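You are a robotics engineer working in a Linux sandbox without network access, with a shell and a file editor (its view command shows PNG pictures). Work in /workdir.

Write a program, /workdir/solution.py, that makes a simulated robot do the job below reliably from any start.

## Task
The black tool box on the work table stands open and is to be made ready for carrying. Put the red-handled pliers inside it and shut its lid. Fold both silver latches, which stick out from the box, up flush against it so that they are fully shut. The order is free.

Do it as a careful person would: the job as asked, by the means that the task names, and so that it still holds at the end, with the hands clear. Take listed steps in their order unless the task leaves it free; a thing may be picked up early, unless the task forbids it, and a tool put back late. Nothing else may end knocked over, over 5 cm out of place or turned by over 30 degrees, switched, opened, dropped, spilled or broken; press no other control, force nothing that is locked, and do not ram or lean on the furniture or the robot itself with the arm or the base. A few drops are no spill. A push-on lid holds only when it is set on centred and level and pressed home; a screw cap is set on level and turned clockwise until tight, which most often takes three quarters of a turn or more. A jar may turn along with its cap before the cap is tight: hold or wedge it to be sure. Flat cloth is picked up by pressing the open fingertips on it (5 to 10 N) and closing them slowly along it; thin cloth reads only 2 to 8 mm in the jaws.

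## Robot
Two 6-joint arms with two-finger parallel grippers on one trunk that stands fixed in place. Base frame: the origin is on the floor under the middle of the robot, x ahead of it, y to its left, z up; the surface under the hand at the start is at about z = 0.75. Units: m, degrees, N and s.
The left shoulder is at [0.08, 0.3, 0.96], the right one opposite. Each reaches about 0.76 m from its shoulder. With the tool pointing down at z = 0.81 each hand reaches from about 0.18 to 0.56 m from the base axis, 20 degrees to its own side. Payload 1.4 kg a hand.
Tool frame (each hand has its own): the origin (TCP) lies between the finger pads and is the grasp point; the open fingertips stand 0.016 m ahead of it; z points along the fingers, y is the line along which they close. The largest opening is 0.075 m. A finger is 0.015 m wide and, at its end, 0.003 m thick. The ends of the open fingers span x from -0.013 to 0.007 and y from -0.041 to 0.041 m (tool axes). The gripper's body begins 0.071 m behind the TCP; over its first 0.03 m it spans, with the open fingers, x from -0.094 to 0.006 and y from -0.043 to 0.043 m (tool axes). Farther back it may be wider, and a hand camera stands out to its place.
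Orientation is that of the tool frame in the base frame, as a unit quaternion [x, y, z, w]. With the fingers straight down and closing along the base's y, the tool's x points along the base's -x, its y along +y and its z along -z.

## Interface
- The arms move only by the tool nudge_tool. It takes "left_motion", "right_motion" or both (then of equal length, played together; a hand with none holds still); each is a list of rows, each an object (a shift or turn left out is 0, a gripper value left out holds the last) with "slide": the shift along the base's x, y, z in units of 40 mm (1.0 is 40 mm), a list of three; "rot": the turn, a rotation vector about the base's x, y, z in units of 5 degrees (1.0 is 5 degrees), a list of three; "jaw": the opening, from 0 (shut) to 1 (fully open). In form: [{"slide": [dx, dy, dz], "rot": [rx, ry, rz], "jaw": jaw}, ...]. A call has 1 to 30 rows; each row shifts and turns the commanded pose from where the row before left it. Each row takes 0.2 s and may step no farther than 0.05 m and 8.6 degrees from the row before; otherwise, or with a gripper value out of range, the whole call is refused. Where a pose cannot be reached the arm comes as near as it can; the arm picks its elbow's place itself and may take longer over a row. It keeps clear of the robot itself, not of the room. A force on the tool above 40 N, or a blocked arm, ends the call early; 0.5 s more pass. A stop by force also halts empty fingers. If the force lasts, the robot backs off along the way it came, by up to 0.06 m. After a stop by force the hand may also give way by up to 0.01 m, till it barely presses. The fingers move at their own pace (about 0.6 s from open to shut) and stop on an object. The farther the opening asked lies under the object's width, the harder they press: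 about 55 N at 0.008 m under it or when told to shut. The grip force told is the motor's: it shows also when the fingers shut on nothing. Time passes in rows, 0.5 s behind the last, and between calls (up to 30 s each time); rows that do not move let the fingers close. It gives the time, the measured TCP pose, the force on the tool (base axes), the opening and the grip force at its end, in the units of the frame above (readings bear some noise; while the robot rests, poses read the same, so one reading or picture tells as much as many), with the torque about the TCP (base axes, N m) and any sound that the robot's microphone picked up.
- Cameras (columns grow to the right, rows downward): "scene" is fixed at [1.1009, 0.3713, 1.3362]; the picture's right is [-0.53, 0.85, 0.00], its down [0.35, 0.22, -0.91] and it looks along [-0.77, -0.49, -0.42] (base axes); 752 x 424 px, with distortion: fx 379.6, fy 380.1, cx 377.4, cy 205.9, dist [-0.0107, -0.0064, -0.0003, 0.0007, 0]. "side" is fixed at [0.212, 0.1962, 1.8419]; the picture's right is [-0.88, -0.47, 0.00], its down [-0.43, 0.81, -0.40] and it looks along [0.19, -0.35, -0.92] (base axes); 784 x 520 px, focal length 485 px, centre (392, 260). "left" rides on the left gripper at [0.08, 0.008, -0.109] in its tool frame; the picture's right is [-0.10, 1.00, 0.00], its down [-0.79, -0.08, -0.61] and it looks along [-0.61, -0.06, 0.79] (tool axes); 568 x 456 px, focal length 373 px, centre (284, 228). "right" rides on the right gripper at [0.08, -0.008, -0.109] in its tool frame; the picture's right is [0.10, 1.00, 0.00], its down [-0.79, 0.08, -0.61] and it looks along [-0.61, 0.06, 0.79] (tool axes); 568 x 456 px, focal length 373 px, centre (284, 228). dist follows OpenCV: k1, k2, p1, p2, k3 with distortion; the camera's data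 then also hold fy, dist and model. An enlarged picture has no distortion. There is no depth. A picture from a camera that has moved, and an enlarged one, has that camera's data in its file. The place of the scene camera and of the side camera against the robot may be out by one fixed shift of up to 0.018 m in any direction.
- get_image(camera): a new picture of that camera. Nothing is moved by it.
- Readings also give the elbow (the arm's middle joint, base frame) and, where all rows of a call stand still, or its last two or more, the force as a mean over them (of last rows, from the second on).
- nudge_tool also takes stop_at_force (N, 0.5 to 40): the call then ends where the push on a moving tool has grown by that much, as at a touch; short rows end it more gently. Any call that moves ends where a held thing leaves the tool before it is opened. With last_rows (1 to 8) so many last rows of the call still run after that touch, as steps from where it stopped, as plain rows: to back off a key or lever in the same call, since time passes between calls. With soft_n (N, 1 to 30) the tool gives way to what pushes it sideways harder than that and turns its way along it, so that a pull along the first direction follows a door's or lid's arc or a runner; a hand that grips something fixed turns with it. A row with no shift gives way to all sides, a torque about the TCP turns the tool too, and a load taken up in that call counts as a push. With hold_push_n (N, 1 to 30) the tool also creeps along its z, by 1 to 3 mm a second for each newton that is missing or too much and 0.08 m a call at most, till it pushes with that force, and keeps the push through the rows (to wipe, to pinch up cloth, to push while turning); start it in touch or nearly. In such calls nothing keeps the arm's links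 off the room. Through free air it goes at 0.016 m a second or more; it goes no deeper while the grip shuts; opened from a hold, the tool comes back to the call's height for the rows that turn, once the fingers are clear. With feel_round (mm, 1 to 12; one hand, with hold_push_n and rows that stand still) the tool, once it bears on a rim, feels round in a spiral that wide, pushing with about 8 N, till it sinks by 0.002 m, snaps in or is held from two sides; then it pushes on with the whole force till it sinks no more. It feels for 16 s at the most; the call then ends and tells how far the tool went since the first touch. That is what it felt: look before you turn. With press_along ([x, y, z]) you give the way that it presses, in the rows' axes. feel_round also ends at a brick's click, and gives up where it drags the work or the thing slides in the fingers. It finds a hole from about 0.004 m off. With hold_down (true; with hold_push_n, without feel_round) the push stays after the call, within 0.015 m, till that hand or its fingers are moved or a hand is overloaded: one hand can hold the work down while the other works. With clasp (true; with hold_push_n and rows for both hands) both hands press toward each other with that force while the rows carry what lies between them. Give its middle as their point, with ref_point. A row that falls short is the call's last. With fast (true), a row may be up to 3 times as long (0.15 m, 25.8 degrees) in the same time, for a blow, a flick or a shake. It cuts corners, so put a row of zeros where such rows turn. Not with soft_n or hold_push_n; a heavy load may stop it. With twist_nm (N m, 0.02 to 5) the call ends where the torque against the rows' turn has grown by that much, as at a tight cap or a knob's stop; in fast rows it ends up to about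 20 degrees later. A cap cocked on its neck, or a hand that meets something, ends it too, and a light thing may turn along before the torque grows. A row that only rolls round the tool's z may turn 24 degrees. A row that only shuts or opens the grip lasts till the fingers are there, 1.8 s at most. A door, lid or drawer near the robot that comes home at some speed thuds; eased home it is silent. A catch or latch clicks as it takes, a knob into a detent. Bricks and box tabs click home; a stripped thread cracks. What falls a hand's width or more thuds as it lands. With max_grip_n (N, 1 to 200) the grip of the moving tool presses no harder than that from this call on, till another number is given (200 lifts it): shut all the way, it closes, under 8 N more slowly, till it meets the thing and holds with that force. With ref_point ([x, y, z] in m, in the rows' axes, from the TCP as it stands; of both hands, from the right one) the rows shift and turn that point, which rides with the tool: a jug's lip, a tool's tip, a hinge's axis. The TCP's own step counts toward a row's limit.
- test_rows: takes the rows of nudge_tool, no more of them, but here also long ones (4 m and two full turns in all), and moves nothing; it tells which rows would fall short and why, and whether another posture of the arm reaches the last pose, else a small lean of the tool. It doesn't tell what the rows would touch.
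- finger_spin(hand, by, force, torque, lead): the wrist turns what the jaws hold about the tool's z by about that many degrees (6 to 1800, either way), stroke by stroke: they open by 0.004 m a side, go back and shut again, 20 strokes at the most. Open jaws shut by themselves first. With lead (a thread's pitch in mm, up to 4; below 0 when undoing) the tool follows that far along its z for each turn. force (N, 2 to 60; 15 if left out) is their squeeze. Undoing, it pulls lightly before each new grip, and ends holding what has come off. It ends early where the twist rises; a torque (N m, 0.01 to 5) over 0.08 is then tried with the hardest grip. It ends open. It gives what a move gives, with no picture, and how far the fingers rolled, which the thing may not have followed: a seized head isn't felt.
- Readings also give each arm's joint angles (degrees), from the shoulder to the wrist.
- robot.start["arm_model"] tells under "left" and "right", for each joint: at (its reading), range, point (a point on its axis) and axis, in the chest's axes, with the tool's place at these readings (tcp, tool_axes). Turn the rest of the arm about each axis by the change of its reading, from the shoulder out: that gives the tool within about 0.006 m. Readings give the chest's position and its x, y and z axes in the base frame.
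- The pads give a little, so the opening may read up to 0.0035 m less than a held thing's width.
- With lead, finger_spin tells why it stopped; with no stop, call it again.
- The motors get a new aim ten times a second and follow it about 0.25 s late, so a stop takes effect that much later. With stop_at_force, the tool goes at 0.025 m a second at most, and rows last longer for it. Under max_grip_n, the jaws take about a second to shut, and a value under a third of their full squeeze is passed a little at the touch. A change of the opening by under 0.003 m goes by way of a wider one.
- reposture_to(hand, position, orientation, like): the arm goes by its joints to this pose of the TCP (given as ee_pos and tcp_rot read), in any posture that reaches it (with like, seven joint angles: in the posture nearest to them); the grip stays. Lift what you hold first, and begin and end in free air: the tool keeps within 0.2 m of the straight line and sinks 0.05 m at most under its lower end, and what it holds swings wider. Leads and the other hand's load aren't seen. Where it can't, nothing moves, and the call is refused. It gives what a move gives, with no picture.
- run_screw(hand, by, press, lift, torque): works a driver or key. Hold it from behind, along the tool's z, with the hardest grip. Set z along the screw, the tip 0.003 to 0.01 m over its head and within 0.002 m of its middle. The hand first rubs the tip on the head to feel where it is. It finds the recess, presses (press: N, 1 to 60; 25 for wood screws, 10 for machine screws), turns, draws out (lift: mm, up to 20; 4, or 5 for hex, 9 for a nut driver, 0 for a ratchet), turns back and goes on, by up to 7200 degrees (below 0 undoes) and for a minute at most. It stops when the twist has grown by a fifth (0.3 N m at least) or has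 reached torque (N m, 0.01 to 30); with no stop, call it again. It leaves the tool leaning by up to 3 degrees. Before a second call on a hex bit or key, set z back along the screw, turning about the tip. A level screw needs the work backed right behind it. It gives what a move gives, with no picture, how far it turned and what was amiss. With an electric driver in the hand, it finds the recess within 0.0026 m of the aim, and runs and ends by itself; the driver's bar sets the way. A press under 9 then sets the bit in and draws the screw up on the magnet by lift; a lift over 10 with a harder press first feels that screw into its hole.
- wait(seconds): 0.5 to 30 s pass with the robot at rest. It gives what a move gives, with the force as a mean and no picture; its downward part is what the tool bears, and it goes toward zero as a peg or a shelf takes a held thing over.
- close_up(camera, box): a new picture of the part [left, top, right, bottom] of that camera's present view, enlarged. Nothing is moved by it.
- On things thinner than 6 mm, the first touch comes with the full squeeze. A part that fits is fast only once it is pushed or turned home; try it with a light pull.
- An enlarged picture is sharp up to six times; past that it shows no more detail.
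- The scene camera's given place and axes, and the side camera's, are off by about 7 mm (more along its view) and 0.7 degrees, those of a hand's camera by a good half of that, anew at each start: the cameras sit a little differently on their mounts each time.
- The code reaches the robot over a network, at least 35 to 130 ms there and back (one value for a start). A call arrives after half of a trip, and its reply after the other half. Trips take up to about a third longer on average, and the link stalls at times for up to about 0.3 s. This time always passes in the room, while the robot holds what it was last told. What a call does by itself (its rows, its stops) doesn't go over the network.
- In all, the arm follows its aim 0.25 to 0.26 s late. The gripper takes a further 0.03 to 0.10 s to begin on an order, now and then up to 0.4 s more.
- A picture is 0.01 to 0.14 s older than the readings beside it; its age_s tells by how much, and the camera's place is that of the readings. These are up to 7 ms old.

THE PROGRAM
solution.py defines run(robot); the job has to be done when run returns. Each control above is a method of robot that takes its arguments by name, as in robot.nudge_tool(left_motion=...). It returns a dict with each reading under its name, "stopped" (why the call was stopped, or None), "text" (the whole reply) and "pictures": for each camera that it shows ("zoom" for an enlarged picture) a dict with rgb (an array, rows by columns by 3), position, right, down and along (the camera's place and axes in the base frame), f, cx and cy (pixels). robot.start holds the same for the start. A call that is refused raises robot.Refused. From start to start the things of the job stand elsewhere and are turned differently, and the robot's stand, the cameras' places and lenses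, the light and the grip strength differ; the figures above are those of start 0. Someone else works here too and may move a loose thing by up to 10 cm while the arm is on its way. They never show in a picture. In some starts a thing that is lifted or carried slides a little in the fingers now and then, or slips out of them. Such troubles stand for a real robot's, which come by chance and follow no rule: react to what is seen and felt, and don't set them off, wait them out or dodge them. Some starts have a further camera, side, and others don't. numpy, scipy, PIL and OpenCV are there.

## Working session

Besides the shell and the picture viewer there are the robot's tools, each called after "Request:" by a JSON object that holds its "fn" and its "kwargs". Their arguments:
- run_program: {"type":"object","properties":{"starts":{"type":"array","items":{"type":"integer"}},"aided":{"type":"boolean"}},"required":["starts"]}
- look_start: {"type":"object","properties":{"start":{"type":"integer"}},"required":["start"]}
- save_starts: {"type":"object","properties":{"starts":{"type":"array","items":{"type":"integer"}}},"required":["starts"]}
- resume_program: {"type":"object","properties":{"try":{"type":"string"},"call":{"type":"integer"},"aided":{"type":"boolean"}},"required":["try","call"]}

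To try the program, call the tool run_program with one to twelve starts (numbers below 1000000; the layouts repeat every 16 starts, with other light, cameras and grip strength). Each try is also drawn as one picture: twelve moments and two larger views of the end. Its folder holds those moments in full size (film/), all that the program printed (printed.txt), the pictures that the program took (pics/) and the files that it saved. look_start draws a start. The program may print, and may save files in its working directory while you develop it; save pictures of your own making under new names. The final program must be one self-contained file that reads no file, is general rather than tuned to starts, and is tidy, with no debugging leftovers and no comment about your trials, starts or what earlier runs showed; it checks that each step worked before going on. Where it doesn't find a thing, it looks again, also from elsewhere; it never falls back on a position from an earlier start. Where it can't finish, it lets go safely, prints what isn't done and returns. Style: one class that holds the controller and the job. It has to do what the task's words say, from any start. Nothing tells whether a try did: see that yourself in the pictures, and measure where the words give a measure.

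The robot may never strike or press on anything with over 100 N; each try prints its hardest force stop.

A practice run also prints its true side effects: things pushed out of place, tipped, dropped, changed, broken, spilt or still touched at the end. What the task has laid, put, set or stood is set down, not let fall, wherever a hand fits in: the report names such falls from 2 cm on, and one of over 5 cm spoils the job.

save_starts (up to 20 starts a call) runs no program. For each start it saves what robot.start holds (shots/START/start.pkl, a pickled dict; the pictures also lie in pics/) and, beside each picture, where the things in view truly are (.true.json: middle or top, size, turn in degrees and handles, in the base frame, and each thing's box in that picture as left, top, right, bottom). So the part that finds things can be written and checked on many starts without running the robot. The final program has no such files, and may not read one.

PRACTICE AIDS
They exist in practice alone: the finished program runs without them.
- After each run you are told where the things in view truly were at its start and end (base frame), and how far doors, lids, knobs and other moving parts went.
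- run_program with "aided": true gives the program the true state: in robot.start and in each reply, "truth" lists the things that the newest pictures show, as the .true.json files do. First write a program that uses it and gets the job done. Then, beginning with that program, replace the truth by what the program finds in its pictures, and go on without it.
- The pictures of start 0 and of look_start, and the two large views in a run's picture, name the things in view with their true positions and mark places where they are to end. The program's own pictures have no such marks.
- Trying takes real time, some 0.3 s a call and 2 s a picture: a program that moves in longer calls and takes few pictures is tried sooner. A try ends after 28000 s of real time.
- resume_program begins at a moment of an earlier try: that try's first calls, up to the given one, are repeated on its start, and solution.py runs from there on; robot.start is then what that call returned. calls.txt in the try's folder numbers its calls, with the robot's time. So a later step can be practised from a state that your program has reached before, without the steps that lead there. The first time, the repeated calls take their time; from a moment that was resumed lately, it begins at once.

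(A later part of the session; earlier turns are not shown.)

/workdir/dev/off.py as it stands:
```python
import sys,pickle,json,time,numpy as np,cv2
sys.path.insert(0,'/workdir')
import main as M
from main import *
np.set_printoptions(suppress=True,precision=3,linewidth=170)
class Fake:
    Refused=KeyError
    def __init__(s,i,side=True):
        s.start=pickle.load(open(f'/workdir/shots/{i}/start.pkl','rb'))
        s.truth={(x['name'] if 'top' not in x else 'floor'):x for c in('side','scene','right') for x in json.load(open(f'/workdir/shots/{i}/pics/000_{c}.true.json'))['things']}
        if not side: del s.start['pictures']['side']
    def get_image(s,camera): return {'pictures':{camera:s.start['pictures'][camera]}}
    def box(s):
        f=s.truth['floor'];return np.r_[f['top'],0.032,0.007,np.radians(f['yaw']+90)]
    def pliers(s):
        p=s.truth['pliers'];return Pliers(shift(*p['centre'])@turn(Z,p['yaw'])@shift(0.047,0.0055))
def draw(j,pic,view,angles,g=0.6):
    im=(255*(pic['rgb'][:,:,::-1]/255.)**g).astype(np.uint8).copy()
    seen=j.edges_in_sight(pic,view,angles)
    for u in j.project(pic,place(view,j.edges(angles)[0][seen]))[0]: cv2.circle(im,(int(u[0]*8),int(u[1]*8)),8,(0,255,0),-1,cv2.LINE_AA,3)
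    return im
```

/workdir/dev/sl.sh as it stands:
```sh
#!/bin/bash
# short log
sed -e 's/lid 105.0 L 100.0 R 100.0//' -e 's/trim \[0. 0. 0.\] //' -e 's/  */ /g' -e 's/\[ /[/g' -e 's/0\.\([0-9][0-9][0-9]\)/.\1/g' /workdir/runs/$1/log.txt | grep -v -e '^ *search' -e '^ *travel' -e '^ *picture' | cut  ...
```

```bash
cd /workdir; sed -n 1200,1461p main.py; cat dev/log.py
```

```text
        self.move(side, self.way_up, pace=0.015)

    def holds(self, side):
        """Whether the hand still has the pliers; if not, they are taken to lie under it."""
        if self.load[side] is not None and self.reading[side + "_grip_width"] < 0.008:
            self.pliers, self.load[side] = self.lying_below(side), None
        return self.load[side] is not None

    def lying_below(self, side):
        """The held pliers, as they would lie on the table right under the hand."""
        pose = self.tool(side) @ self.load[side].pose
        heading = np.degrees(np.arctan2(pose[Y, X], pose[X, X]))
        return Pliers(shift(*pose[:2, 3], self.table + PLIERS_MIDDLE) @ turn(Z, heading))

    def set_down(self, side):
        """Carries the pliers over the box, lowers them till they rest on its floor and lets go."""
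        self.find_box()
        plan = self.plan_setting_down(side, self.load[side])
        if not plan:
            raise RuntimeError("there is no way to set the pliers down in the box")
        path, box = plan[2], self.box
        self.travel(side, path[0], pace=0.025)
        if not self.observe(self.take_picture(side)):
            self.find_box()
        if not self.holds(side) or norm((self.box - box)[:3, 3]) > 0.025:
            raise RuntimeError("the pliers have slipped or the box has moved")
        path = self.box @ inv(box) @ path
        self.settle(side, path[0], within=0.004)
        self.move(side, path[1:-1], pace=0.012)
        self.let_go(side, path[-2])
        self.move(side, path[-3::-1], pace=0.02)

    def let_go(self, side, pose):
        """Lowers the pliers from the pose till they bear on what is under them, and opens the fingers a little."""
        self.touch_down(side, pose, 0.075, give=0.018)
        self.pliers, self.load[side] = self.lying_below(side), None
        self.release(side)

    def stow_pliers(self):
        """One go at the pliers; True once they are seen to lie in the box."""
        side = next((side for side in SIDES if self.holds(side)), None)
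        if side is None:
            self.find_pliers()
            if self.in_box(self.pliers):
                return True
            side = self.pick_up()
        if side:
            self.set_down(side)
        return False

    # ------------------------------------------------------------------ shutting the lid

    def lid_stages(self, angles):
        """The angles of all parts while the lid goes through these."""
        return np.where(np.arange(4) == LID, np.array(angles)[:, None], self.angles)

    def plan_lowering(self, angle, sides):
        """The best way to take the lid's edge between the open fingers and lower it: (merit, side, path) or None."""
        spots = np.array([(-0.055, LENGTH, -90), (-0.075, LENGTH, -90)] + [(-DEPTH, y, 0) for y in (0.165, 0.055, -0.055, -0.165)]
                         + [(-0.075, -LENGTH, 90), (-0.055, -LENGTH, 90)])
        share, half = np.r_[0, np.linspace(0, 1, 11), 1, 1], (LID_TOP - HINGE[Z]) / 2
        overlap = np.interp(angle * (1 - share), (0, 20, WIDE_OPEN[LID]), (0.028, 0.04, 0.045))
        before, after = np.r_[overlap[0] + 0.033, np.zeros(13)], np.r_[np.zeros(12), 0.04, 0.075]

        def build(spot, first_skew, last_skew, first_dip, last_dip, flip):
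            x, y, facing = np.moveaxis(spots[spot.astype(int)], -1, 0)
            skew, dip = first_skew + share * (last_skew - first_skew), first_dip + share * (last_dip - first_dip)
            slope = np.radians(dip)
            deep = overlap + OPEN / 2 * abs(np.sin(slope))
            under = -half * np.cos(slope)
            over = np.maximum(np.tan(slope), 0) * (deep + half * np.sin(slope)) - under
            centre = np.where(share < 0.85, (under + over) / 2, under + OPEN / 2)
            angles = angle + share * (np.degrees(0.009 / (HINGE[X] - x)) - angle)
            paths = (self.box @ self.part_pose(LID, angles) @ shift(x, y, HINGE[Z] + half) @ turn(Z, facing + skew)
                     @ shift(-after) @ turn(Y, 90 + dip) @ shift(-centre, 0, deep - before)
                     @ turn(Z, 90 * np.sign(flip)) @ FINGERTIP)
            return paths, 0.006 * (abs(first_skew) + abs(last_skew)) + 0.015 * (abs(first_dip) + last_dip) + 5 * (x + DEPTH)

        bounds = ((0, len(spots) - 0.01), (-35, 35), (-35, 35), (-25, 15), (0, 20), (-1, 1))
        touch = [()] + [("lid", "lid side")] * 9 + [("lid", "lid side", "body")] * 4
        return self.search(build, bounds, sides, touch=touch, angles=self.lid_stages(angle + share * (3 - angle)))

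    def plan_drawing(self, angle):
        """The best way to pinch a side wall of the lid and draw it to the other hand: (merit, side, path) or None."""
        share = np.r_[0, np.linspace(0, 1, 6), 1]
        angles = angle + share * (HANDOVER - angle)

        def build(end, x, first_dip, last_dip, flip):
            paths = (self.box @ self.part_pose(LID, angles) @ shift(x, np.sign(end) * (LENGTH - WALL / 2), HINGE[Z])
                     @ turn(Y, first_dip + share * (last_dip - first_dip)) @ shift(z=np.r_[-0.025, np.full(6, 0.026), -0.04])
                     @ turn(Z, 180 * (flip > 0)) @ FINGERTIP)
            return paths, 0.01 * abs(first_dip) + 0.015 * abs(last_dip - first_dip) + 8 * (x + DEPTH)

        bounds = ((-1, 1), (-0.075, -0.01), (-30, 30), (-30, 40), (-1, 1))
        sides = [side for side in SIDES if self.plan_lowering(HANDOVER, [other(side)])]
        return self.search(build, bounds, sides, PINCH, ("lid side",), self.lid_stages(angles))

    def aim_at_box(self, side, path):
        """Looks at the box from near the path's start and moves the path by what that has shown."""
        box = self.box
        self.park(other(side))
        self.sight_box(side, path[0])
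        change = inv(box) @ self.box
        if norm(change[:3, 3]) > 0.025 or change[X, X] < 0.997:
            raise RuntimeError("the box is not where it was")
        return self.box @ inv(box) @ path

    def shut_lid(self):
        """One go at the lid; True once it is seen to be shut."""
        angle = self.angles[LID]
        if angle < 2.5:
            return True
        lowering = self.plan_lowering(angle, self.free_hands)
        awkward = not (lowering and lowering[0] > 1.5 or self.drawn) and angle > HANDOVER + 15
        drawing = self.plan_drawing(angle) if awkward else None
        if not (lowering or drawing):
            raise RuntimeError("no hand can get at the lid")
        _, side, path = drawing or lowering
        path = self.aim_at_box(side, path)
        if abs(self.angles[LID] - angle) < 3:
            self.travel(side, path[0], PINCH if drawing else OPEN)
            self.settle(side, path[0])
            self.move(side, path[1], pace=0.012)
            (self.draw_lid if drawing else self.lower_lid)(side, path)
        return False

    def draw_lid(self, side, path):
        """Pinches the lid's wall, lightly so that it can pivot between the pads, draws it over and keeps holding it."""
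        if self.grip(side, 0.0, force=12) < WALL / 2:
            raise RuntimeError("the lid's wall was not caught")
        self.move(side, path[2:-1], pace=0.008)
        self.drawn[side], self.angles[LID] = path, HANDOVER
        self.box_may_have_slid(0.004)
        self.find_box(lid_moved=True)

    def leave_lid(self, side, put_back=False):
        """Lets go of the drawn lid: where it is, or after putting it back where it stood open."""
        path = self.drawn.pop(side)
        if put_back and self.reading[side + "_grip_width"] > WALL / 2:
            path = path[::-1]
            self.move(side, path[2:-1], pace=0.008)
            self.angles[LID] = WIDE_OPEN[LID]
        self.grip(side, PINCH)
        self.move(side, path[-1], pace=0.012)
        self.back_off(side)
        self.park(side)

    def lower_lid(self, side, path):
        """Lowers the lid, whose edge is between the open fingers, and slides them out from under it."""
        if self.drawn:
            self.leave_lid(other(side))
        self.trim[side] = np.zeros(3)
        self.move(side, path[2:8], pace=0.012)
        self.move(side, path[8:-2], pace=0.006)
        self.angles[LID] = 0.0
        self.move(side, path[-2:], pace=0.004)
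        self.box_may_have_slid(0.004)
        self.find_box(lid_moved=True)
        self.check_part(side, LID)

    def check_part(self, side, part):
        """Measures how far the lid or a latch stands open, with that hand's camera and the fixed ones."""
        self.back_off(side)
        pictures = [self.sight_box(side)] + [self.take_picture(camera) for camera in self.fixed_cameras]
        self.angles[part] = self.measure_angle(part, pictures)[0]

    # ------------------------------------------------------------------ folding the latches

    def plan_folding(self, part):
        """The best hand and way for the shut fingers to get under a latch and wipe it up."""
        x, z = np.transpose(LATCH_TRACK)
        track = self.box @ shift(x, LATCH_PIVOTS[part - LEFT_LATCH][Y], z)

        def build(heading, tilt, roll):
            cost = 0.012 * abs(heading) + 0.025 * abs(tilt - 72) + 0.012 * abs(abs(roll) - 90)
            return track @ leaning(heading, tilt) @ turn(Z, roll) @ FINGERTIP, cost

        plan = self.search(build, ((-60, 60), (48, 85), (-125, 125)), jaw=0.0, touch=(PART_NAMES[part],))
        if not plan:
            raise RuntimeError(f"no hand can get at the {PART_NAMES[part]}")
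        return plan[1:]

    def fold_latch(self, part):
        """One go at a latch; True once it is seen to be shut."""
        side, path = self.plan_folding(part)
        path = self.aim_at_box(side, path)
        self.travel(side, path[0], 0.0)
        self.move(side, path[1], pace=0.02)
        self.settle(side, path[1])
        self.move(side, path[2:-2], pace=0.008)
        self.settle(side, path[-3], within=0.004, most=0.012)
        for share in np.linspace(0, 1.3, 7)[1:]:
            if "heard: click" in self.reading["text"]:
                break
            self.move(side, shift(*(share * (path[-2] - path[-3])[:3, 3])) @ path[-3], pace=0.005)
        self.angles[part] = 0.0
        self.move(side, path[-1], pace=0.015)
        self.box_may_have_slid(0.003)
        self.check_part(side, part)
        return self.angles[part] < 10

    # ------------------------------------------------------------------ the job

    def get_ready(self):
        for side in SIDES:
            if self.tool(side)[Z, 3] < TABLE + 0.18:
                self.move(side, shift(-0.06, 0, 0.09) @ self.tool(side))
            self.park(side)
        self.find_box()
        return True

    def draw_back(self, put_down=False):
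        """Takes the hands clear. Held pliers stay in the hand, or else are put down where they came from."""
        for side in [*self.free_hands, *self.drawn]:
            try:
                if side in self.drawn:
                    self.leave_lid(side, put_back=True)
                if not self.holds(side) and self.jaw[side] == 0:
                    self.release(side)
                self.back_off(side)
                if self.holds(side) and put_down:
                    self.travel(side, self.way_up[-1], pace=0.025)
                    self.move(side, self.way_up[::-1], pace=0.015)
                    self.let_go(side, self.way_up[0])
                    self.back_off(side)
                if not self.holds(side):
                    self.park(side)
            except RuntimeError as trouble:
                print(f"While drawing back: {trouble}.")

    def achieve(self, step, *arguments):
        """Repeats a step till it has worked; after a mishap the hands draw clear and the box is looked at anew."""
        mishap = False
        for _ in range(9):
            try:
                if mishap and self.box_found:
                    self.draw_back()
                    self.box_may_have_slid(0.005)
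                    self.find_box(lid_moved=True)
                mishap = False
                if step(*arguments):
                    return True
            except RuntimeError as trouble:
                print(f"Trying again: {trouble}.")
                mishap = True
        return False

    def run(self):
        stowed = self.achieve(self.get_ready) and self.achieve(self.stow_pliers)
        shut = stowed and self.achieve(self.shut_lid)
        done = {"the pliers are not in the box": stowed, "the lid is not shut": shut}
        for part in (RIGHT_LATCH, LEFT_LATCH):
            done[f"the {PART_NAMES[part]} is not shut"] = shut and self.achieve(self.fold_latch, part)
        self.draw_back(put_down=True)
        if all(done.values()):
            print("Done: the pliers are in the box, and its lid and both latches are shut.")
        else:
            print("Not done: " + "; ".join(lack for lack, met in done.items() if not met) + ".")


def run(robot):
    ToolBoxPacker(robot).run()


# ---- development logging
import pickle, time, traceback
NO_SIDE = @NOSIDE@
_log = open('log.txt', 'w')
def L(*a): print(*a, file=_log, flush=True)
np.set_printoptions(suppress=True, precision=3, linewidth=200)
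class Dev(ToolBoxPacker):
    shots = []; depth = 0; truth = {}
    def note(self, r):
        for x in r.get('truth', []): self.truth[x['name'] if 'top' not in x else 'floor'] = x
    def tr(self):
        t = self.truth
        if not t: return ''
        return f"lid {t['tool box lid']['now']} L {t['left catch']['now']} R {t['right catch']['now']} box {t['tool box']['centre']} pl {t.get('pliers',{}).get('centre')} {t.get('pliers',{}).get('yaw')} tilt {t.get('pliers',{}).get('tilt')}"
    def play(self, side, rows, **o):
        aim = self.aim[side]
        try: super().play(side, rows, **o)
        finally:
            r = self.reading; self.note(r); d = to_vector(inv(shift(*aim[:3, 3])) @ self.read_pose(side) @ inv(inv(shift(*aim[:3, 3])) @ aim))
            tip = (inv(self.box) @ self.tool(side) @ inv(FINGERTIP))[:3, 3]
            extra = [l for l in r['text'].split('\n') if 'heard' in l or 'reach' in l]
            L('  ' * self.depth + f"{side[0]} t{r['time_s']} n{len(rows)} tip {tip} err {np.round(d[:3]*1000)} {np.round(np.degrees(d[3:]),1)} trim {np.round(self.trim[side]*1000)} F {r[side+'_force']} T {r[side+'_ft_torque']} w {r[side+'_grip_width']}", r['stopped'] or '', extra or '', '|', self.tr())
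    def take_picture(self, camera):
        p = super().take_picture(camera)
        keep = {k: getattr(self, k) for k in ('state', 'covariance', 'angles', 'box_found', 'pliers', 'load', 'jaw', 'last_look', 'obstacles')}
        keep['pliers'] = self.pliers and tuple(self.pliers); keep['load'] = {k: v and tuple(v) for k, v in self.load.items()}
        keep['reading'] = {k: v for k, v in self.reading.items() if k != 'pictures'}
        self.shots.append(pickle.dumps((camera, {k: v for k, v in p.items() if k not in ('rgb', 'light')}, cv2.imencode('.png', p['rgb'])[1], keep, self.truth)))
        L('  ' * self.depth + f'picture #{len(self.shots)-1} {camera}')
        return p
    def observe(self, picture, anywhere=False):
        f = super().observe(picture, anywhere)
        L('  ' * self.depth + f"observe {picture['name']} {anywhere}", f and f"q {f['fitted'].sum()/f['expected'].sum():.2f} n {f['expected'].round()} ang {f['angles'].round(1)}", 'box', self.state[0, :3], np.degrees(self.state[0, 3:]).round(1), np.degrees(self.joint_errors(picture['name'])).round(1) if picture['name'] in SIDES else '')
        return f
    def spot_pliers(self, picture, near=None, raised=0.0):
        m = super().spot_pliers(picture, near, raised)
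        L('  ' * self.depth + f"spot {picture['name']} score {m.score:.2f} shown {m.shown:.2f} at {m.middle} {np.degrees(np.arctan2(m.pose[1,0],m.pose[0,0])):.1f} spread {m.spread:.0f} raised {raised:.3f}")
        return m
    def measure_angle(self, part, pictures):
        m = super().measure_angle(part, pictures)
        L('  ' * self.depth + f"angle {PART_NAMES[part]} {m[0]} {m[1].round().astype(int).tolist()}")
        return m
    def search(self, *a, **k):
        p = super().search(*a, **k)
        L('  ' * self.depth + 'search', p and (round(float(p[0]), 2), p[1], np.degrees(self.inverse(p[1], p[2][[0, -1]])[0]).round().tolist()))
        return p
def _wrap(name):
    inner = getattr(ToolBoxPacker, name)
    def outer(self, *a, **k):
        L('  ' * self.depth + name, [x for x in a if isinstance(x, (str, int))]); self.depth += 1
        try: return inner(self, *a, **k)
        except RuntimeError as e: L('  ' * self.depth + '!!', e); raise
        finally: self.depth -= 1
    setattr(Dev, name, outer)
for _n in 'sink note_obstacle travel back_off settle touch_down find_box sight_box find_pliers inspect_pliers pick_up seize tug lift_out aim_at_box set_down let_go stow_pliers shut_lid draw_lid leave_lid lower_lid fold_latch check_part draw_back'.split():
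    if hasattr(ToolBoxPacker, _n): _wrap(_n)
def run(robot):
    if NO_SIDE: robot.start['pictures'].pop('side', None)
    j = Dev(robot); j.note(robot.start)
    try: j.run()
    except Exception: L(traceback.format_exc()); print(traceback.format_exc()[-600:])
    pickle.dump(({k: v for k, v in robot.start.items()}, j.shots), open('shots.pkl', 'wb'))
    print('t', j.reading['time_s'], 'cpu', round(time.process_time()))
```

```bash
cd /workdir; ls runs/019_start210 runs/019_start210/film; cat runs/019_start210/printed.txt | cut -c1-150; dev/sl.sh 019_start210 170 | grep -v '^ *[lr] t' | cut -c1-150 | sed -n 28,200p
```

```text
runs/019_start210:
calls.txt
film
film.png
log.txt
pics
printed.txt
shots.pkl
solution.py

runs/019_start210/film:
00_0s.png
01_19s.png
02_78s.png
03_98s.png
04_130s.png
05_170s.png
06_220s.png
07_271s.png
08_324s.png
09_400s.png
10_486s.png
11_546s.png
Trying again: right hand: stopped in row 1 (right hand): the force on the tool passed its limit at 41 N (the readings are from after the stop); the co
Trying again: right hand: stopped in row 1 (right hand): the force on the tool passed its limit at 40 N (the readings are from after the stop); the co
Trying again: right hand: stopped in row 1 (right hand): the force on the tool passed its limit at 40 N (the readings are from after the stop); the co
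Trying again: right hand: stopped in row 1 (right hand): the force on the tool passed its limit at 40 N (the readings are from after the stop); the co
Trying again: right hand: stopped in row 1 (right hand): the force on the tool passed its limit at 40 N (the readings are from after the stop); the co
Trying again: right hand: stopped in row 1 (right hand): the force on the tool passed its limit at 40 N (the readings are from after the stop); the co
Trying again: right hand: stopped in row 1 (right hand): the force on the tool passed its limit at 40 N (the readings are from after the stop); the co
Trying again: right hand: stopped in row 1 (right hand): the force on the tool passed its limit at 40 N (the readings are from after the stop); the co
Trying again: right hand: stopped in row 1 (right hand): the force on the tool passed its limit at 40 N (the readings are from after the stop); the co
Not done: the pliers are not in the box; the lid is not shut; the right latch is not shut; the left latch is not shut.
t 546.4 cpu 164
draw_back []
 back_off ['left']
 back_off ['right']
find_box []
 angle lid 105.0 [395, 266, 109, -22, -104, -174, -205, -210, -216, -216, -205, -193, -155, -95, -171, -197, -219, -64, 57, 169, 110, 131, 143, 200, 1
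 observe side False q 0.91 n [1352. 1461. 56. 60.] ang [0. 105. 97.3 96.2] box [.596 .074 .762] [1.9 0.2 -45.2] 
 observe scene False q 0.89 n [1380. 1380. 75. 57.] ang [0. 105. 100. 97.7] box [.596 .074 .762] [2. 0.2 -45.3] 
stow_pliers []
 find_pliers []
 inspect_pliers ['right']
 observe right False None box [.596 .074 .762] [2. 0.2 -45.3] [-0.9 2.2 0.9 6.2 -2. -1.5]
 spot right score 0.97 shown 0.97 at [0.31 -.221 0.76 ] -88.5 spread 0 raised .000
 pick_up []
 sight_box ['right']
 observe right False q 0.76 n [1256. 1178. 30. 40.] ang [0. 105. 100. 100.] box [.594 .072 .763] [1.9 0.2 -45.2] [-0.4 1.8 1.3 7. -2.5 -2. ]
 inspect_pliers ['right']
 observe right False None box [.594 .072 .763] [1.9 0.2 -45.2] [-0.4 1.8 1.3 7. -2.5 -2. ]
 spot right score 0.90 shown 1.00 at [.305 -0.22 .761] -88.2 spread 0 raised .000
 seize ['right']
 sink ['right']
 spot right score 0.88 shown 0.88 at [.301 -.218 .761] -88.2 spread 0 raised .000
 settle ['right']
 sink ['right']
 touch_down ['right']
 !! right hand: stopped in row 1 (right hand): the force on the tool passed its limit at 40 N (the readings are from after the stop); the commanded po
 !! right hand: stopped in row 1 (right hand): the force on the tool passed its limit at 40 N (the readings are from after the stop); the commanded po
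 !! right hand: stopped in row 1 (right hand): the force on the tool passed its limit at 40 N (the readings are from after the stop); the commanded po
 !! right hand: stopped in row 1 (right hand): the force on the tool passed its limit at 40 N (the readings are from after the stop); the commanded po
draw_back []
 back_off ['left']
 back_off ['right']
find_box []
 angle lid 105.0 [361, 238, 84, -36, -110, -167, -187, -198, -204, -214, -202, -195, -156, -112, -181, -195, -211, -54, 67, 164, 89, 84, 160, 207, 173
 observe side False q 0.91 n [1352. 1460. 56. 60.] ang [0. 105. 97. 96.2] box [.594 .072 .763] [1.8 0.2 -45.2] 
 observe scene False q 0.88 n [1381. 1380. 75. 57.] ang [0. 105. 100. 97.9] box [.594 .072 .763] [1.9 0.2 -45.2] 
stow_pliers []
 find_pliers []
 inspect_pliers ['right']
 observe right False None box [.594 .072 .763] [1.9 0.2 -45.2] [-0.4 1.8 1.2 7.1 -2.5 -2. ]
 spot right score 0.90 shown 1.00 at [.303 -.219 .761] -88.0 spread 0 raised .000
 pick_up []
 sight_box ['right']
 observe right False q 0.77 n [1285. 779. 5. 0.] ang [0. 105. 100. 100.] box [.594 .071 .763] [1.8 0.2 -45.2] [-0.6 1.6 1.5 7.1 -2.2 -2. ]
 inspect_pliers ['right']
 observe right False q 0.69 n [737. 128. 0. 0.] ang [0. 105. 100. 100.] box [.591 0.07 .765] [1.8 0.3 -45.3] [-0.6 1.5 0.7 7.6 -2.3 -2.1]
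 spot right score 0.85 shown 1.00 at [.308 -.222 .764] -88.3 spread 0 raised .000
 seize ['right']
 sink ['right']
 spot right score 0.81 shown 0.89 at [.304 -.219 .764] -87.7 spread 0 raised .000
 settle ['right']
 sink ['right']
 touch_down ['right']
 !! right hand: stopped in row 1 (right hand): the force on the tool passed its limit at 40 N (the readings are from after the stop); the commanded po
 !! right hand: stopped in row 1 (right hand): the force on the tool passed its limit at 40 N (the readings are from after the stop); the commanded po
 !! right hand: stopped in row 1 (right hand): the force on the tool passed its limit at 40 N (the readings are from after the stop); the commanded po
 !! right hand: stopped in row 1 (right hand): the force on the tool passed its limit at 40 N (the readings are from after the stop); the commanded po
draw_back []
 back_off ['left']
 back_off ['right']
find_box []
 angle lid 105.0 [366, 240, 97, -34, -122, -192, -212, -218, -215, -221, -214, -199, -182, -140, -200, -225, -248, -79, 43, 118, 34, 62, 143, 188, 157
 observe side False q 0.91 n [1352. 1461. 56. 60.] ang [0. 105. 97. 96.] box [.591 0.07 .765] [1.7 0.3 -45.3] 
 observe scene False q 0.88 n [1375. 1380. 75. 57.] ang [0. 105. 99.6 97.7] box [.591 0.07 .765] [1.7 0.3 -45.3] 
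stow_pliers []
 find_pliers []
 inspect_pliers ['right']
 observe right False None box [.591 0.07 .765] [1.7 0.3 -45.3] [-0.6 1.5 0.7 7.6 -2.3 -2.1]
 spot right score 0.95 shown 1.00 at [.305 -.219 .764] -87.7 spread 0 raised .000
 pick_up []
 sight_box ['right']
 observe right False q 0.81 n [1354. 1158. 5. 0.] ang [0. 105. 100. 100.] box [.591 0.07 .765] [1.7 0.3 -45.3] [-0.5 1.3 1. 7.9 -2.2 -2. ]
 inspect_pliers ['right']
 observe right False None box [.591 0.07 .765] [1.7 0.3 -45.3] [-0.5 1.3 1. 7.9 -2.2 -2. ]
 spot right score 0.84 shown 1.00 at [.304 -.223 .764] -88.7 spread 0 raised .000
 seize ['right']
 sink ['right']
 spot right score 0.86 shown 0.88 at [.301 -.222 .764] -88.5 spread 0 raised .000
 settle ['right']
 sink ['right']
 touch_down ['right']
 !! right hand: stopped in row 1 (right hand): the force on the tool passed its limit at 40 N (the readings are from after the stop); the commanded po
 !! right hand: stopped in row 1 (right hand): the force on the tool passed its limit at 40 N (the readings are from after the stop); the commanded po
 !! right hand: stopped in row 1 (right hand): the force on the tool passed its limit at 40 N (the readings are from after the stop); the commanded po
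 !! right hand: stopped in row 1 (right hand): the force on the tool passed its limit at 40 N (the readings are from after the stop); the commanded po
draw_back []
 back_off ['left']
 back_off ['right']
find_box []
 angle lid 105.0 [376, 259, 120, 12, -62, -119, -130, -135, -154, -156, -170, -156, -117, -55, -153, -184, -185, -48, 62, 148, 78, 112, 184, 230, 185,
 observe side False q 0.91 n [1352. 1460. 56. 60.] ang [0. 105. 97.4 96.6] box [0.59 0.07 .765] [1.7 0.3 -45.3] 
 observe scene False q 0.88 n [1375. 1380. 75. 57.] ang [0. 105. 100. 97.7] box [0.59 0.07 .765] [1.7 0.3 -45.3] 
stow_pliers []
 find_pliers []
 inspect_pliers ['right']
 observe right False None box [0.59 0.07 .765] [1.7 0.3 -45.3] [-0.5 1.3 0.9 7.9 -2.2 -2. ]
 spot right score 0.92 shown 1.00 at [.301 -.222 .764] -87.6 spread 0 raised .000
 pick_up []
 sight_box ['right']
 observe right False q 0.71 n [1540. 1050. 0. 30.] ang [0. 105. 100. 100.] box [.589 .069 .765] [1.7 0.3 -45.2] [-0.5 0.9 1.2 8.1 -2. -2.1]
 inspect_pliers ['right']
 observe right False q 0.70 n [481. 56. 0. 0.] ang [0. 105. 100. 100.] box [.587 .068 .769] [1.6 0.4 -45.3] [-0.8 1.2 0.2 8.7 -2.3 -2.1]
 spot right score 0.86 shown 1.00 at [.304 -.224 .768] -88.2 spread 0 raised .000
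 seize ['right']
 sink ['right']
 spot right score 0.87 shown 0.89 at [.303 -.222 .768] -89.0 spread 0 raised .000
 settle ['right']
 sink ['right']
 touch_down ['right']
 !! right hand: stopped in row 1 (right hand): the force on the tool passed its limit at 40 N (the readings are from after the stop); the commanded po
 !! right hand: stopped in row 1 (right hand): the force on the tool passed its limit at 40 N (the readings are from after the stop); the commanded po
 !! right hand: stopped in row 1 (right hand): the force on the tool passed its limit at 40 N (the readings are from after the stop); the commanded po
 !! right hand: stopped in row 1 (right hand): the force on the tool passed its limit at 40 N (the readings are from after the stop); the commanded po
draw_back []
 back_off ['left']
 back_off ['right']
find_box []
 angle lid 105.0 [371, 250, 104, -12, -94, -156, -172, -184, -192, -212, -210, -203, -177, -120, -199, -244, -259, -70, 47, 130, 57, 68, 137, 182, 156
 observe side False q 0.90 n [1351. 1460. 56. 60.] ang [0. 105. 97.2 96.3] box [.588 .068 .769] [1.6 0.4 -45.3] 
 observe scene False q 0.89 n [1375. 1380. 75. 57.] ang [0. 105. 100. 98.1] box [.588 .068 .769] [1.6 0.4 -45.3] 
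stow_pliers []
 find_pliers []
 inspect_pliers ['right']
 observe right False None box [.588 .068 .769] [1.6 0.4 -45.3] [-0.8 1.2 0.2 8.7 -2.3 -2.1]
 spot right score 0.95 shown 1.00 at [.302 -.223 .768] -88.0 spread 0 raised .000
 pick_up []
 sight_box ['right']
 observe right False q 0.73 n [1492. 1306. 30. 42.] ang [0. 105. 100. 100.] box [.588 .069 .769] [1.6 0.4 -45.3] [-0.8 0.8 0.1 9.3 -2.5 -2.2]
 inspect_pliers ['right']
 observe right False None box [.588 .069 .769] [1.6 0.4 -45.3] [-0.8 0.8 0.1 9.3 -2.5 -2.2]
 spot right score 0.87 shown 1.00 at [.301 -.222 .768] -89.0 spread 0 raised .000
 seize ['right']
 sink ['right']
 spot right score 0.93 shown 0.88 at [.303 -.219 .768] -87.8 spread 0 raised .000
 settle ['right']
 sink ['right']
 touch_down ['right']
 !! right hand: stopped in row 1 (right hand): the force on the tool passed its limit at 40 N (the readings are from after the stop); the commanded po
 !! right hand: stopped in row 1 (right hand): the force on the tool passed its limit at 40 N (the readings are from after the stop); the commanded po
 !! right hand: stopped in row 1 (right hand): the force on the tool passed its limit at 40 N (the readings are from after the stop); the commanded po
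 !! right hand: stopped in row 1 (right hand): the force on the tool passed its limit at 40 N (the readings are from after the stop); the commanded po
draw_back []
 back_off ['left']
 back_off ['right']
find_box []
 angle lid 105.0 [355, 236, 91, -24, -98, -163, -178, -180, -175, -193, -193, -163, -136, -95, -188, -231, -255, -61, 53, 129, 30, 67, 169, 217, 178, 
 observe side False q 0.91 n [1352. 1461. 56. 60.] ang [0. 105. 97.2 95.9] box [.587 .068 .769] [1.6 0.4 -45.3] 
 observe scene False q 0.89 n [1380. 1380. 75. 57.] ang [0. 105. 99.6 97.4] box [.587 .068 .769] [1.6 0.4 -45.3] 
stow_pliers []
 find_pliers []
 inspect_pliers ['right']
 observe right False None box [.587 .068 .769] [1.6 0.4 -45.3] [-0.8 0.8 0.1 9.3 -2.5 -2.2]
 spot right score 0.93 shown 1.00 at [.301 -.222 .768] -88.1 spread 0 raised .000
 pick_up []
 sight_box ['right']
 observe right False q 0.75 n [1330. 1100. 5. 0.] ang [0. 105. 100. 100.] box [.587 .068 .769] [1.6 0.4 -45.3] [-1. 0.9 0.1 9.3 -2.5 -2.1]
 inspect_pliers ['right']
 observe right False None box [.587 .068 .769] [1.6 0.4 -45.3] [-1. 0.9 0.1 9.3 -2.5 -2.1]
 spot right score 0.85 shown 1.00 at [0.3 -.224 .769] -89.0 spread 0 raised .000
 seize ['right']
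 sink ['right']
 spot right score 0.93 shown 0.88 at [.303 -.222 .769] -88.6 spread 0 raised .000
 settle ['right']
 sink ['right']
 touch_down ['right']
 !! right hand: stopped in row 1 (right hand): the force on the tool passed its limit at 40 N (the readings are from after the stop); the commanded po
 !! right hand: stopped in row 1 (right hand): the force on the tool passed its limit at 40 N (the readings are from after the stop); the commanded po
 !! right hand: stopped in row 1 (right hand): the force on the tool passed its limit at 40 N (the readings are from after the stop); the commanded po
 !! right hand: stopped in row 1 (right hand): the force on the tool passed its limit at 40 N (the readings are from after the stop); the commanded po
draw_back []
 back_off ['left']
 back_off ['right']
find_box []
 angle lid 105.0 [381, 260, 116, -2, -86, -153, -165, -169, -166, -171, -183, -168, -150, -111, -154, -184, -247, -71, 44, 157, 82, 96, 159, 196, 163,
```

View /workdir/runs/019_start210/film.png

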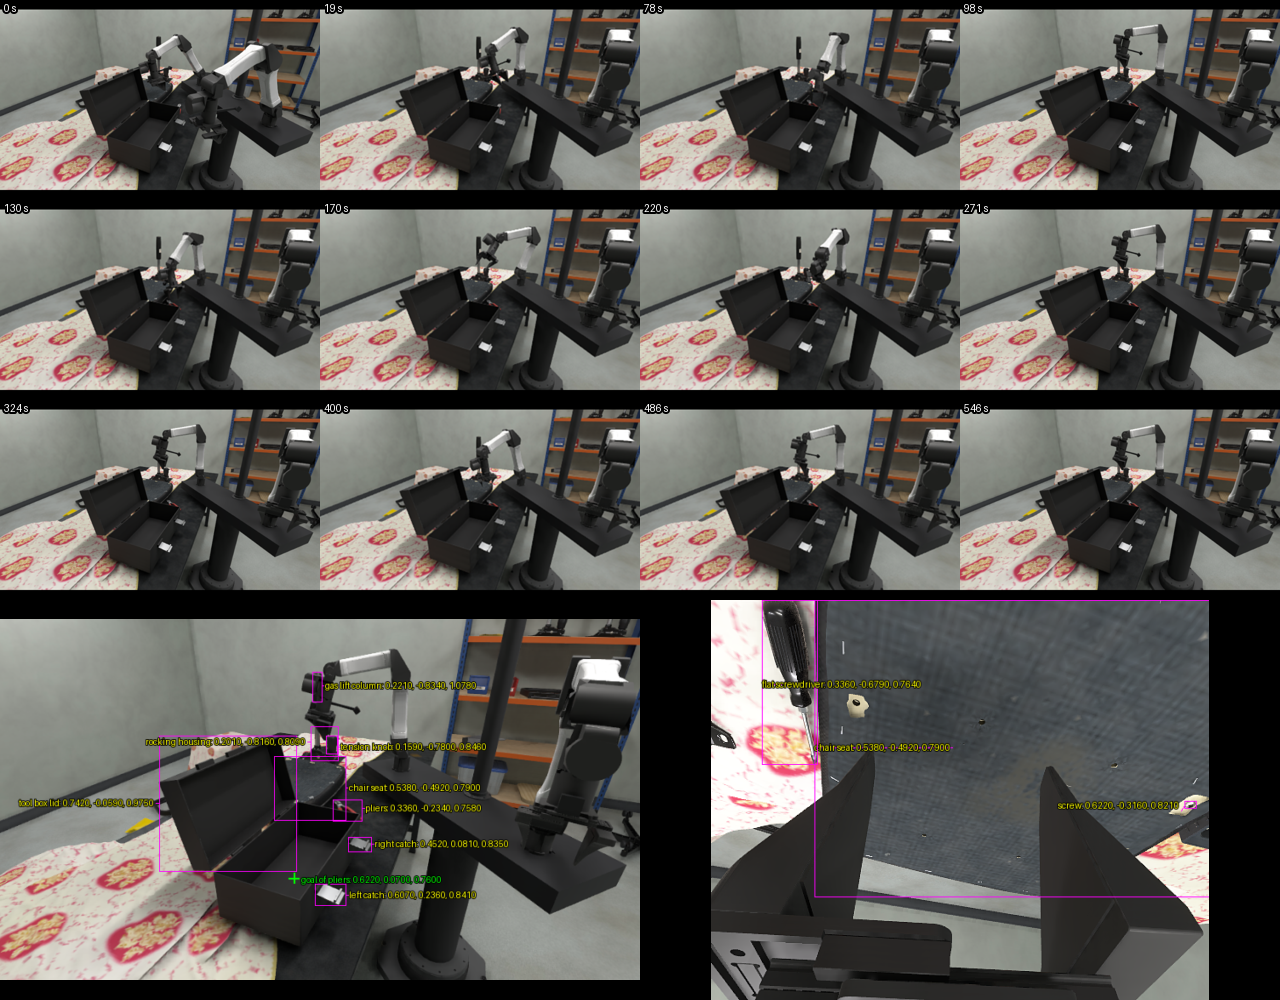

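```bash
cd /workdir; grep -n "picture #" runs/019_start210/log.txt | head -24 | tr '\n' ' '; ls runs/019_start210/pics | head -50 | tr '\n' ' '; cat dev/rp.py; grep -n "search" runs/019_start210/log.txt | head -20 | cut -c1-200
```

```text
8:  picture #0 side 9:  picture #1 scene 14:    picture #2 side 19:      picture #3 right 38:      picture #4 right 43:      picture #5 right 48:      picture #6 right 61:      picture #7 right 94:  picture #8 side 95:  picture #9 scene 104:      picture #10 right 113:      picture #11 right 118:      picture #12 right 130:      picture #13 right 166:  picture #14 side 167:  picture #15 scene 176:      picture #16 right 185:      picture #17 right 190:      picture #18 right 202:      picture #19 right 237:  picture #20 side 238:  picture #21 scene 248:      picture #22 right 257:      picture #23 right 000_left.json 000_left.png 000_right.json 000_right.png 000_scene.json 000_scene.png 000_side.json 000_side.png 006_side.json 006_side.png 007_scene.json 007_scene.png 008_side.json 008_side.png 012_right.json 012_right.png 015_right.json 015_right.png 017_right.json 017_right.png 020_right.json 020_right.png 028_right.json 028_right.png 052_side.json 052_side.png 053_scene.json 053_scene.png 056_right.json 056_right.png 059_right.json 059_right.png 061_right.json 061_right.png 068_right.json 068_right.png 094_side.json 094_side.png 095_scene.json 095_scene.png 097_right.json 097_right.png 100_right.json 100_right.png 102_right.json 102_right.png 109_right.json 109_right.png 133_side.json 133_side.png import sys,pickle,time,numpy as np,cv2
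sys.path.insert(0,'/workdir')
from main import *
from off import draw
class R:
    Refused=KeyError
    def __init__(s,start): s.start=start
def shots(run):
    import glob
    return pickle.load(open(glob.glob(f'/workdir/runs/{int(str(run).split(":")[0]):03d}_start'+(str(run).split(":")+['*'])[1])[0]+'/shots.pkl','rb'))
def restore(data,k):
    cam,p,png,keep,truth=pickle.loads(data[1][k]);j=ToolBoxPacker(R(data[0]))
    for a,v in keep.items(): setattr(j,a,v)
    j.pliers=j.pliers and Pliers(*j.pliers);j.load={k:v and Pliers(*v) for k,v in j.load.items()}
    p['rgb']=cv2.imdecode(png,1)
    p['light']=cv2.GaussianBlur(np.log(p['rgb'].astype(np.float32).mean(2)+12),(0,0),0.7)
    return j,p,truth
def montage(ims,cols,out):
    H=max(i.shape[0] for i in ims);W=max(i.shape[1] for i in ims);o=[]
    for i in ims:
        c=np.zeros((H,W,3),np.uint8);c[:i.shape[0],:i.shape[1]]=i;o.append(c)
    while len(o)%cols:o.append(o[0]*0)
    cv2.imwrite(out,np.vstack([np.hstack(o[k:k+cols]) for k in range(0,len(o),cols)]),[cv2.IMWRITE_JPEG_QUALITY,88])
if __name__=='__main__':
    d=shots(sys.argv[1]);ims=[]
    for k in map(int,sys.argv[3:]):
        j,p,t=restore(d,k)
        im=draw(j,p,inv(j.camera_pose(p))@j.box,j.angles) if j.box_found else p['rgb'][:,:,::-1].copy()
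        if 'b' in sys.argv[2]:
            P=np.array([(0.17,y,z) for y in np.arange(-.44,.44,.01) for z in(0.8,0.87)])
            u,ok=j.project(p,place(inv(j.camera_pose(p)),P))
            for a in u[ok]: cv2.circle(im,(int(a[0]),int(a[1])),1,(255,0,255),-1)
        cv2.putText(im,f"#{k} {p['name']}",(4,16),0,0.5,(0,255,255),1);ims.append(im)
    montage(ims,int(sys.argv[2][0]),'/workdir/v/a.jpg')
23:    search (0.11, 'right', [[28.0, 48.0, 87.0, -46.0, -14.0, 113.0], [28.0, 64.0, 68.0, 3.0, -13.0, 109.0]])
24:    search (0.99, 'right', [[23.0, 19.0, 100.0, 6.0, -12.0, 103.0], [28.0, 58.0, 70.0, 20.0, -7.0, 104.0]])
25:    search (1.01, 'right', [[25.0, 27.0, 83.0, 22.0, -7.0, 104.0], [28.0, 61.0, 60.0, 38.0, -3.0, 104.0]])
26:    search (0.3, 'right', [[40.0, 31.0, 82.0, -2.0, 7.0, -51.0], [35.0, 68.0, 47.0, 27.0, 3.0, -52.0]])
27:    search (1.65, 'right', [[39.0, 43.0, 69.0, -5.0, 22.0, -45.0], [38.0, 73.0, 44.0, 16.0, 20.0, -44.0]])
28:    search (2.23, 'left', [[-29.0, 48.0, 50.0, 41.0, -30.0, 102.0], [-30.0, 72.0, 47.0, 40.0, -29.0, 99.0]])
29:    search (2.2, 'left', [[-26.0, 41.0, 58.0, 35.0, -18.0, 98.0], [-26.0, 70.0, 47.0, 33.0, -18.0, 97.0]])
30:    search (2.12, 'left', [[-33.0, 35.0, 65.0, 36.0, 0.0, 99.0], [-32.0, 61.0, 60.0, 33.0, 3.0, 97.0]])
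31:    search (2.19, 'left', [[-23.0, 44.0, 43.0, 54.0, 3.0, -73.0], [-22.0, 60.0, 66.0, 16.0, 4.0, -72.0]])
32:    search (2.31, 'left', [[-26.0, 44.0, 44.0, 52.0, -19.0, -59.0], [-25.0, 68.0, 46.0, 38.0, -18.0, -59.0]])
33:    search None
34:    search (3.77, 'right', [[21.0, -1.0, 124.0, 30.0, -13.0, -24.0], [21.0, 18.0, 138.0, -3.0, -13.0, -24.0]])
51:    search (3.78, 'right', [[27.0, -10.0, 135.0, 27.0, -11.0, -20.0], [27.0, 13.0, 150.0, -11.0, -11.0, -20.0]])
108:    search None
109:    search (3.78, 'right', [[6.0, -2.0, 125.0, 54.0, -30.0, -85.0], [5.0, 18.0, 140.0, 20.0, -30.0, -86.0]])
121:    search (3.78, 'right', [[6.0, -3.0, 126.0, 54.0, -30.0, -85.0], [6.0, 17.0, 141.0, 20.0, -30.0, -85.0]])
180:    search None
181:    search (3.77, 'right', [[6.0, -3.0, 126.0, 54.0, -30.0, -85.0], [6.0, 16.0, 141.0, 20.0, -30.0, -86.0]])
193:    search (3.78, 'right', [[5.0, -3.0, 125.0, 55.0, -30.0, -86.0], [5.0, 17.0, 140.0, 21.0, -30.0, -86.0]])
252:    search None
```

```bash
cd /workdir/dev; export OMP_NUM_THREADS=1 OPENBLAS_NUM_THREADS=1; python rp.py 19:210 3 6 7 8 10 12 13; cd ..; sed -n 52,80p runs/019_start210/log.txt | cut -c1-260
```

```text
    seize ['right']
      travel ['right']
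        r t71.7 n24 tip [-0.038 -0.354  0.136] err [ 1. -2. -1.] [-0.4  0.5 -0.5] trim [0. 0. 0.] F [3.3, 0.9, 1.3] T [-0.02, 0.08, -0.09] w 0.075   | lid 105.0 L 100.0 R 100.0 box [0.621, 0.069, 0.82] pl [0.334, -0.149, 0.758] -129.0 tilt 1
      r t72.9 n3 tip [-0.038 -0.352  0.101] err [3. 0. 5.] [ 0.2 -0.2 -0.4] trim [0. 0. 0.] F [-0.2, -1.3, 2.2] T [-0.03, 0.07, -0.01] w 0.075   | lid 105.0 L 100.0 R 100.0 box [0.621, 0.069, 0.82] pl [0.334, -0.149, 0.758] -129.0 tilt 1
      sink ['right']
        r t73.6 n1 tip [-0.036 -0.351  0.093] err [ 3. -0.  4.] [ 0.1 -0.2 -0.3] trim [0. 0. 0.] F [-0.9, -0.6, 2.1] T [-0.01, 0.09, -0.08] w 0.075   | lid 105.0 L 100.0 R 100.0 box [0.621, 0.069, 0.82] pl [0.334, -0.149, 0.758] -129.0 tilt 1
        r t74.4 n1 tip [-0.037 -0.352  0.083] err [ 2. -0.  5.] [ 0.1 -0.2 -0.3] trim [0. 0. 0.] F [-0.2, -0.8, 1.9] T [-0.05, 0.04, 0.0] w 0.075   | lid 105.0 L 100.0 R 100.0 box [0.621, 0.069, 0.82] pl [0.334, -0.149, 0.758] -129.0 tilt 1
        r t75.2 n1 tip [-0.037 -0.353  0.072] err [ 3. -0.  4.] [ 0.1 -0.2 -0.3] trim [0. 0. 0.] F [0.6, -0.8, 1.3] T [-0.07, 0.03, 0.01] w 0.075   | lid 105.0 L 100.0 R 100.0 box [0.621, 0.069, 0.82] pl [0.334, -0.149, 0.758] -129.0 tilt 1
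        r t76.0 n1 tip [-0.038 -0.355  0.06 ] err [ 2. -0.  4.] [ 0.  -0.2 -0.3] trim [0. 0. 0.] F [1.6, 0.9, 1.9] T [-0.07, 0.05, -0.05] w 0.075   | lid 105.0 L 100.0 R 100.0 box [0.621, 0.069, 0.82] pl [0.334, -0.155, 0.758] -127.0 tilt 1
      picture #7 right
      spot right score 0.92 shown 0.86 at [ 0.311 -0.146  0.76 ] -126.7 spread 1 raised 0.000
      settle ['right']
        r t78.0 n2 tip [-0.044 -0.356  0.057] err [ 3. -0.  4.] [ 0.1 -0.5 -0.6] trim [-4.  1. -3.] F [0.4, -0.3, 0.4] T [-0.06, 0.04, -0.06] w 0.075   | lid 105.0 L 100.0 R 100.0 box [0.621, 0.069, 0.82] pl [0.336, -0.233, 0.758] -90.0 tilt 1
      sink ['right']
        r t78.8 n1 tip [-0.045 -0.357  0.046] err [ 2. -1.  5.] [ 0.1 -0.5 -0.6] trim [-4.  1. -3.] F [-0.1, -1.6, 2.1] T [-0.09, 0.07, -0.03] w 0.075   | lid 105.0 L 100.0 R 100.0 box [0.621, 0.069, 0.82] pl [0.336, -0.233, 0.758] -90.0 tilt 1
        r t79.6 n1 tip [-0.045 -0.357  0.032] err [ 3. -0.  4.] [ 0.1 -0.5 -0.5] trim [-4.  1. -3.] F [0.1, -0.7, 2.3] T [-0.01, 0.06, -0.11] w 0.075   | lid 105.0 L 100.0 R 100.0 box [0.621, 0.069, 0.82] pl [0.336, -0.233, 0.758] -90.0 tilt 1
        r t80.4 n1 tip [-0.045 -0.358  0.019] err [2. 0. 4.] [ 0.1 -0.6 -0.4] trim [-4.  1. -3.] F [-1.9, -0.8, 4.4] T [-0.1, 0.08, -0.05] w 0.075   | lid 105.0 L 100.0 R 100.0 box [0.621, 0.069, 0.82] pl [0.336, -0.233, 0.758] -90.0 tilt 1
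      touch_down ['right']
        r t81.1 n1 tip [-0.045 -0.357  0.016] err [3. 1. 5.] [ 0.2 -0.8 -0.4] trim [-4.  1. -3.] F [0.2, 0.2, 2.2] T [0.0, 0.02, -0.05] w 0.075   | lid 105.0 L 100.0 R 100.0 box [0.621, 0.069, 0.82] pl [0.336, -0.233, 0.758] -90.0 tilt 1
        r t81.9 n1 tip [-0.044 -0.356  0.012] err [4. 1. 5.] [ 0.3 -0.7 -0.3] trim [-4.  1. -3.] F [-0.1, 0.3, 2.2] T [-0.02, 0.06, -0.06] w 0.075   | lid 105.0 L 100.0 R 100.0 box [0.621, 0.069, 0.82] pl [0.336, -0.233, 0.758] -90.0 tilt 1
        r t82.7 n1 tip [-0.043 -0.355  0.008] err [5. 1. 5.] [ 0.3 -1.  -0.3] trim [-4.  1. -3.] F [0.8, 0.5, 2.0] T [-0.05, -0.05, -0.06] w 0.075   | lid 105.0 L 100.0 R 100.0 box [0.621, 0.069, 0.82] pl [0.336, -0.233, 0.758] -90.0 tilt 1
        r t83.5 n1 tip [-0.043 -0.355  0.005] err [5. 1. 6.] [ 0.3 -1.1 -0.3] trim [-4.  1. -3.] F [-1.4, -1.1, 7.7] T [0.0, 0.39, 0.06] w 0.0749   | lid 105.0 L 100.0 R 100.0 box [0.621, 0.069, 0.82] pl [0.337, -0.233, 0.758] -90.0 tilt 1
        r t84.2 n1 tip [-0.044 -0.355  0.005] err [ 5.  1. 10.] [ 0.4 -1.1 -0.3] trim [-4.  1. -3.] F [-2.6, -1.8, 11.6] T [-0.05, 0.51, 0.07] w 0.0749   | lid 105.0 L 100.0 R 100.0 box [0.621, 0.069, 0.82] pl [0.337, -0.233, 0.758] -90.0 tilt 1
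        r t85.0 n1 tip [-0.044 -0.355  0.003] err [ 5.  1. 12.] [ 0.4 -1.1 -0.3] trim [-4.  1. -3.] F [-6.0, -3.6, 18.5] T [-0.22, 0.72, 0.13] w 0.0749   | lid 105.0 L 100.0 R 100.0 box [0.621, 0.069, 0.82] pl [0.337, -0.233, 0.758] -90.0 tilt 1
        r t85.8 n1 tip [-0.044 -0.355  0.003] err [ 4.  1. 16.] [ 0.5 -1.1 -0.1] trim [-4.  1. -3.] F [-7.3, -5.1, 24.5] T [-0.42, 0.89, 0.12] w 0.0749   | lid 105.0 L 100.0 R 100.0 box [0.621, 0.069, 0.82] pl [0.337, -0.233, 0.758] -90.0 tilt 1
        r t86.6 n1 tip [-0.044 -0.355  0.001] err [ 4.  1. 19.] [ 0.5 -1.1 -0.1] trim [-4.  1. -3.] F [-9.3, -7.4, 30.6] T [-0.54, 0.96, 0.14] w 0.0749   | lid 105.0 L 100.0 R 100.0 box [0.621, 0.069, 0.82] pl [0.337, -0.233, 0.758] -90.0 tilt 1
        r t87.4 n1 tip [-0.044 -0.356 -0.001] err [ 3.  1. 20.] [ 0.4 -0.8 -0.2] trim [-4.  1. -3.] F [-10.4, -7.6, 35.7] T [-0.8, 0.99, 0.04] w 0.0749   | lid 105.0 L 100.0 R 100.0 box [0.621, 0.069, 0.82] pl [0.337, -0.233, 0.758] -90.0 tilt 1
        r t88.3 n1 tip [-0.043 -0.356  0.005] err [ 4. -0. 30.] [ 0.4 -0.8 -0.3] trim [0. 0. 0.] F [-3.0, -1.9, 10.6] T [-0.27, 0.08, -0.06] w 0.0749 stopped in row 1 (right hand): the force on the tool passed its limit at 41 N (the readings are from after the
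        !! right hand: stopped in row 1 (right hand): the force on the tool passed its limit at 41 N (the readings are from after the stop); the commanded pose is now the measured one
```

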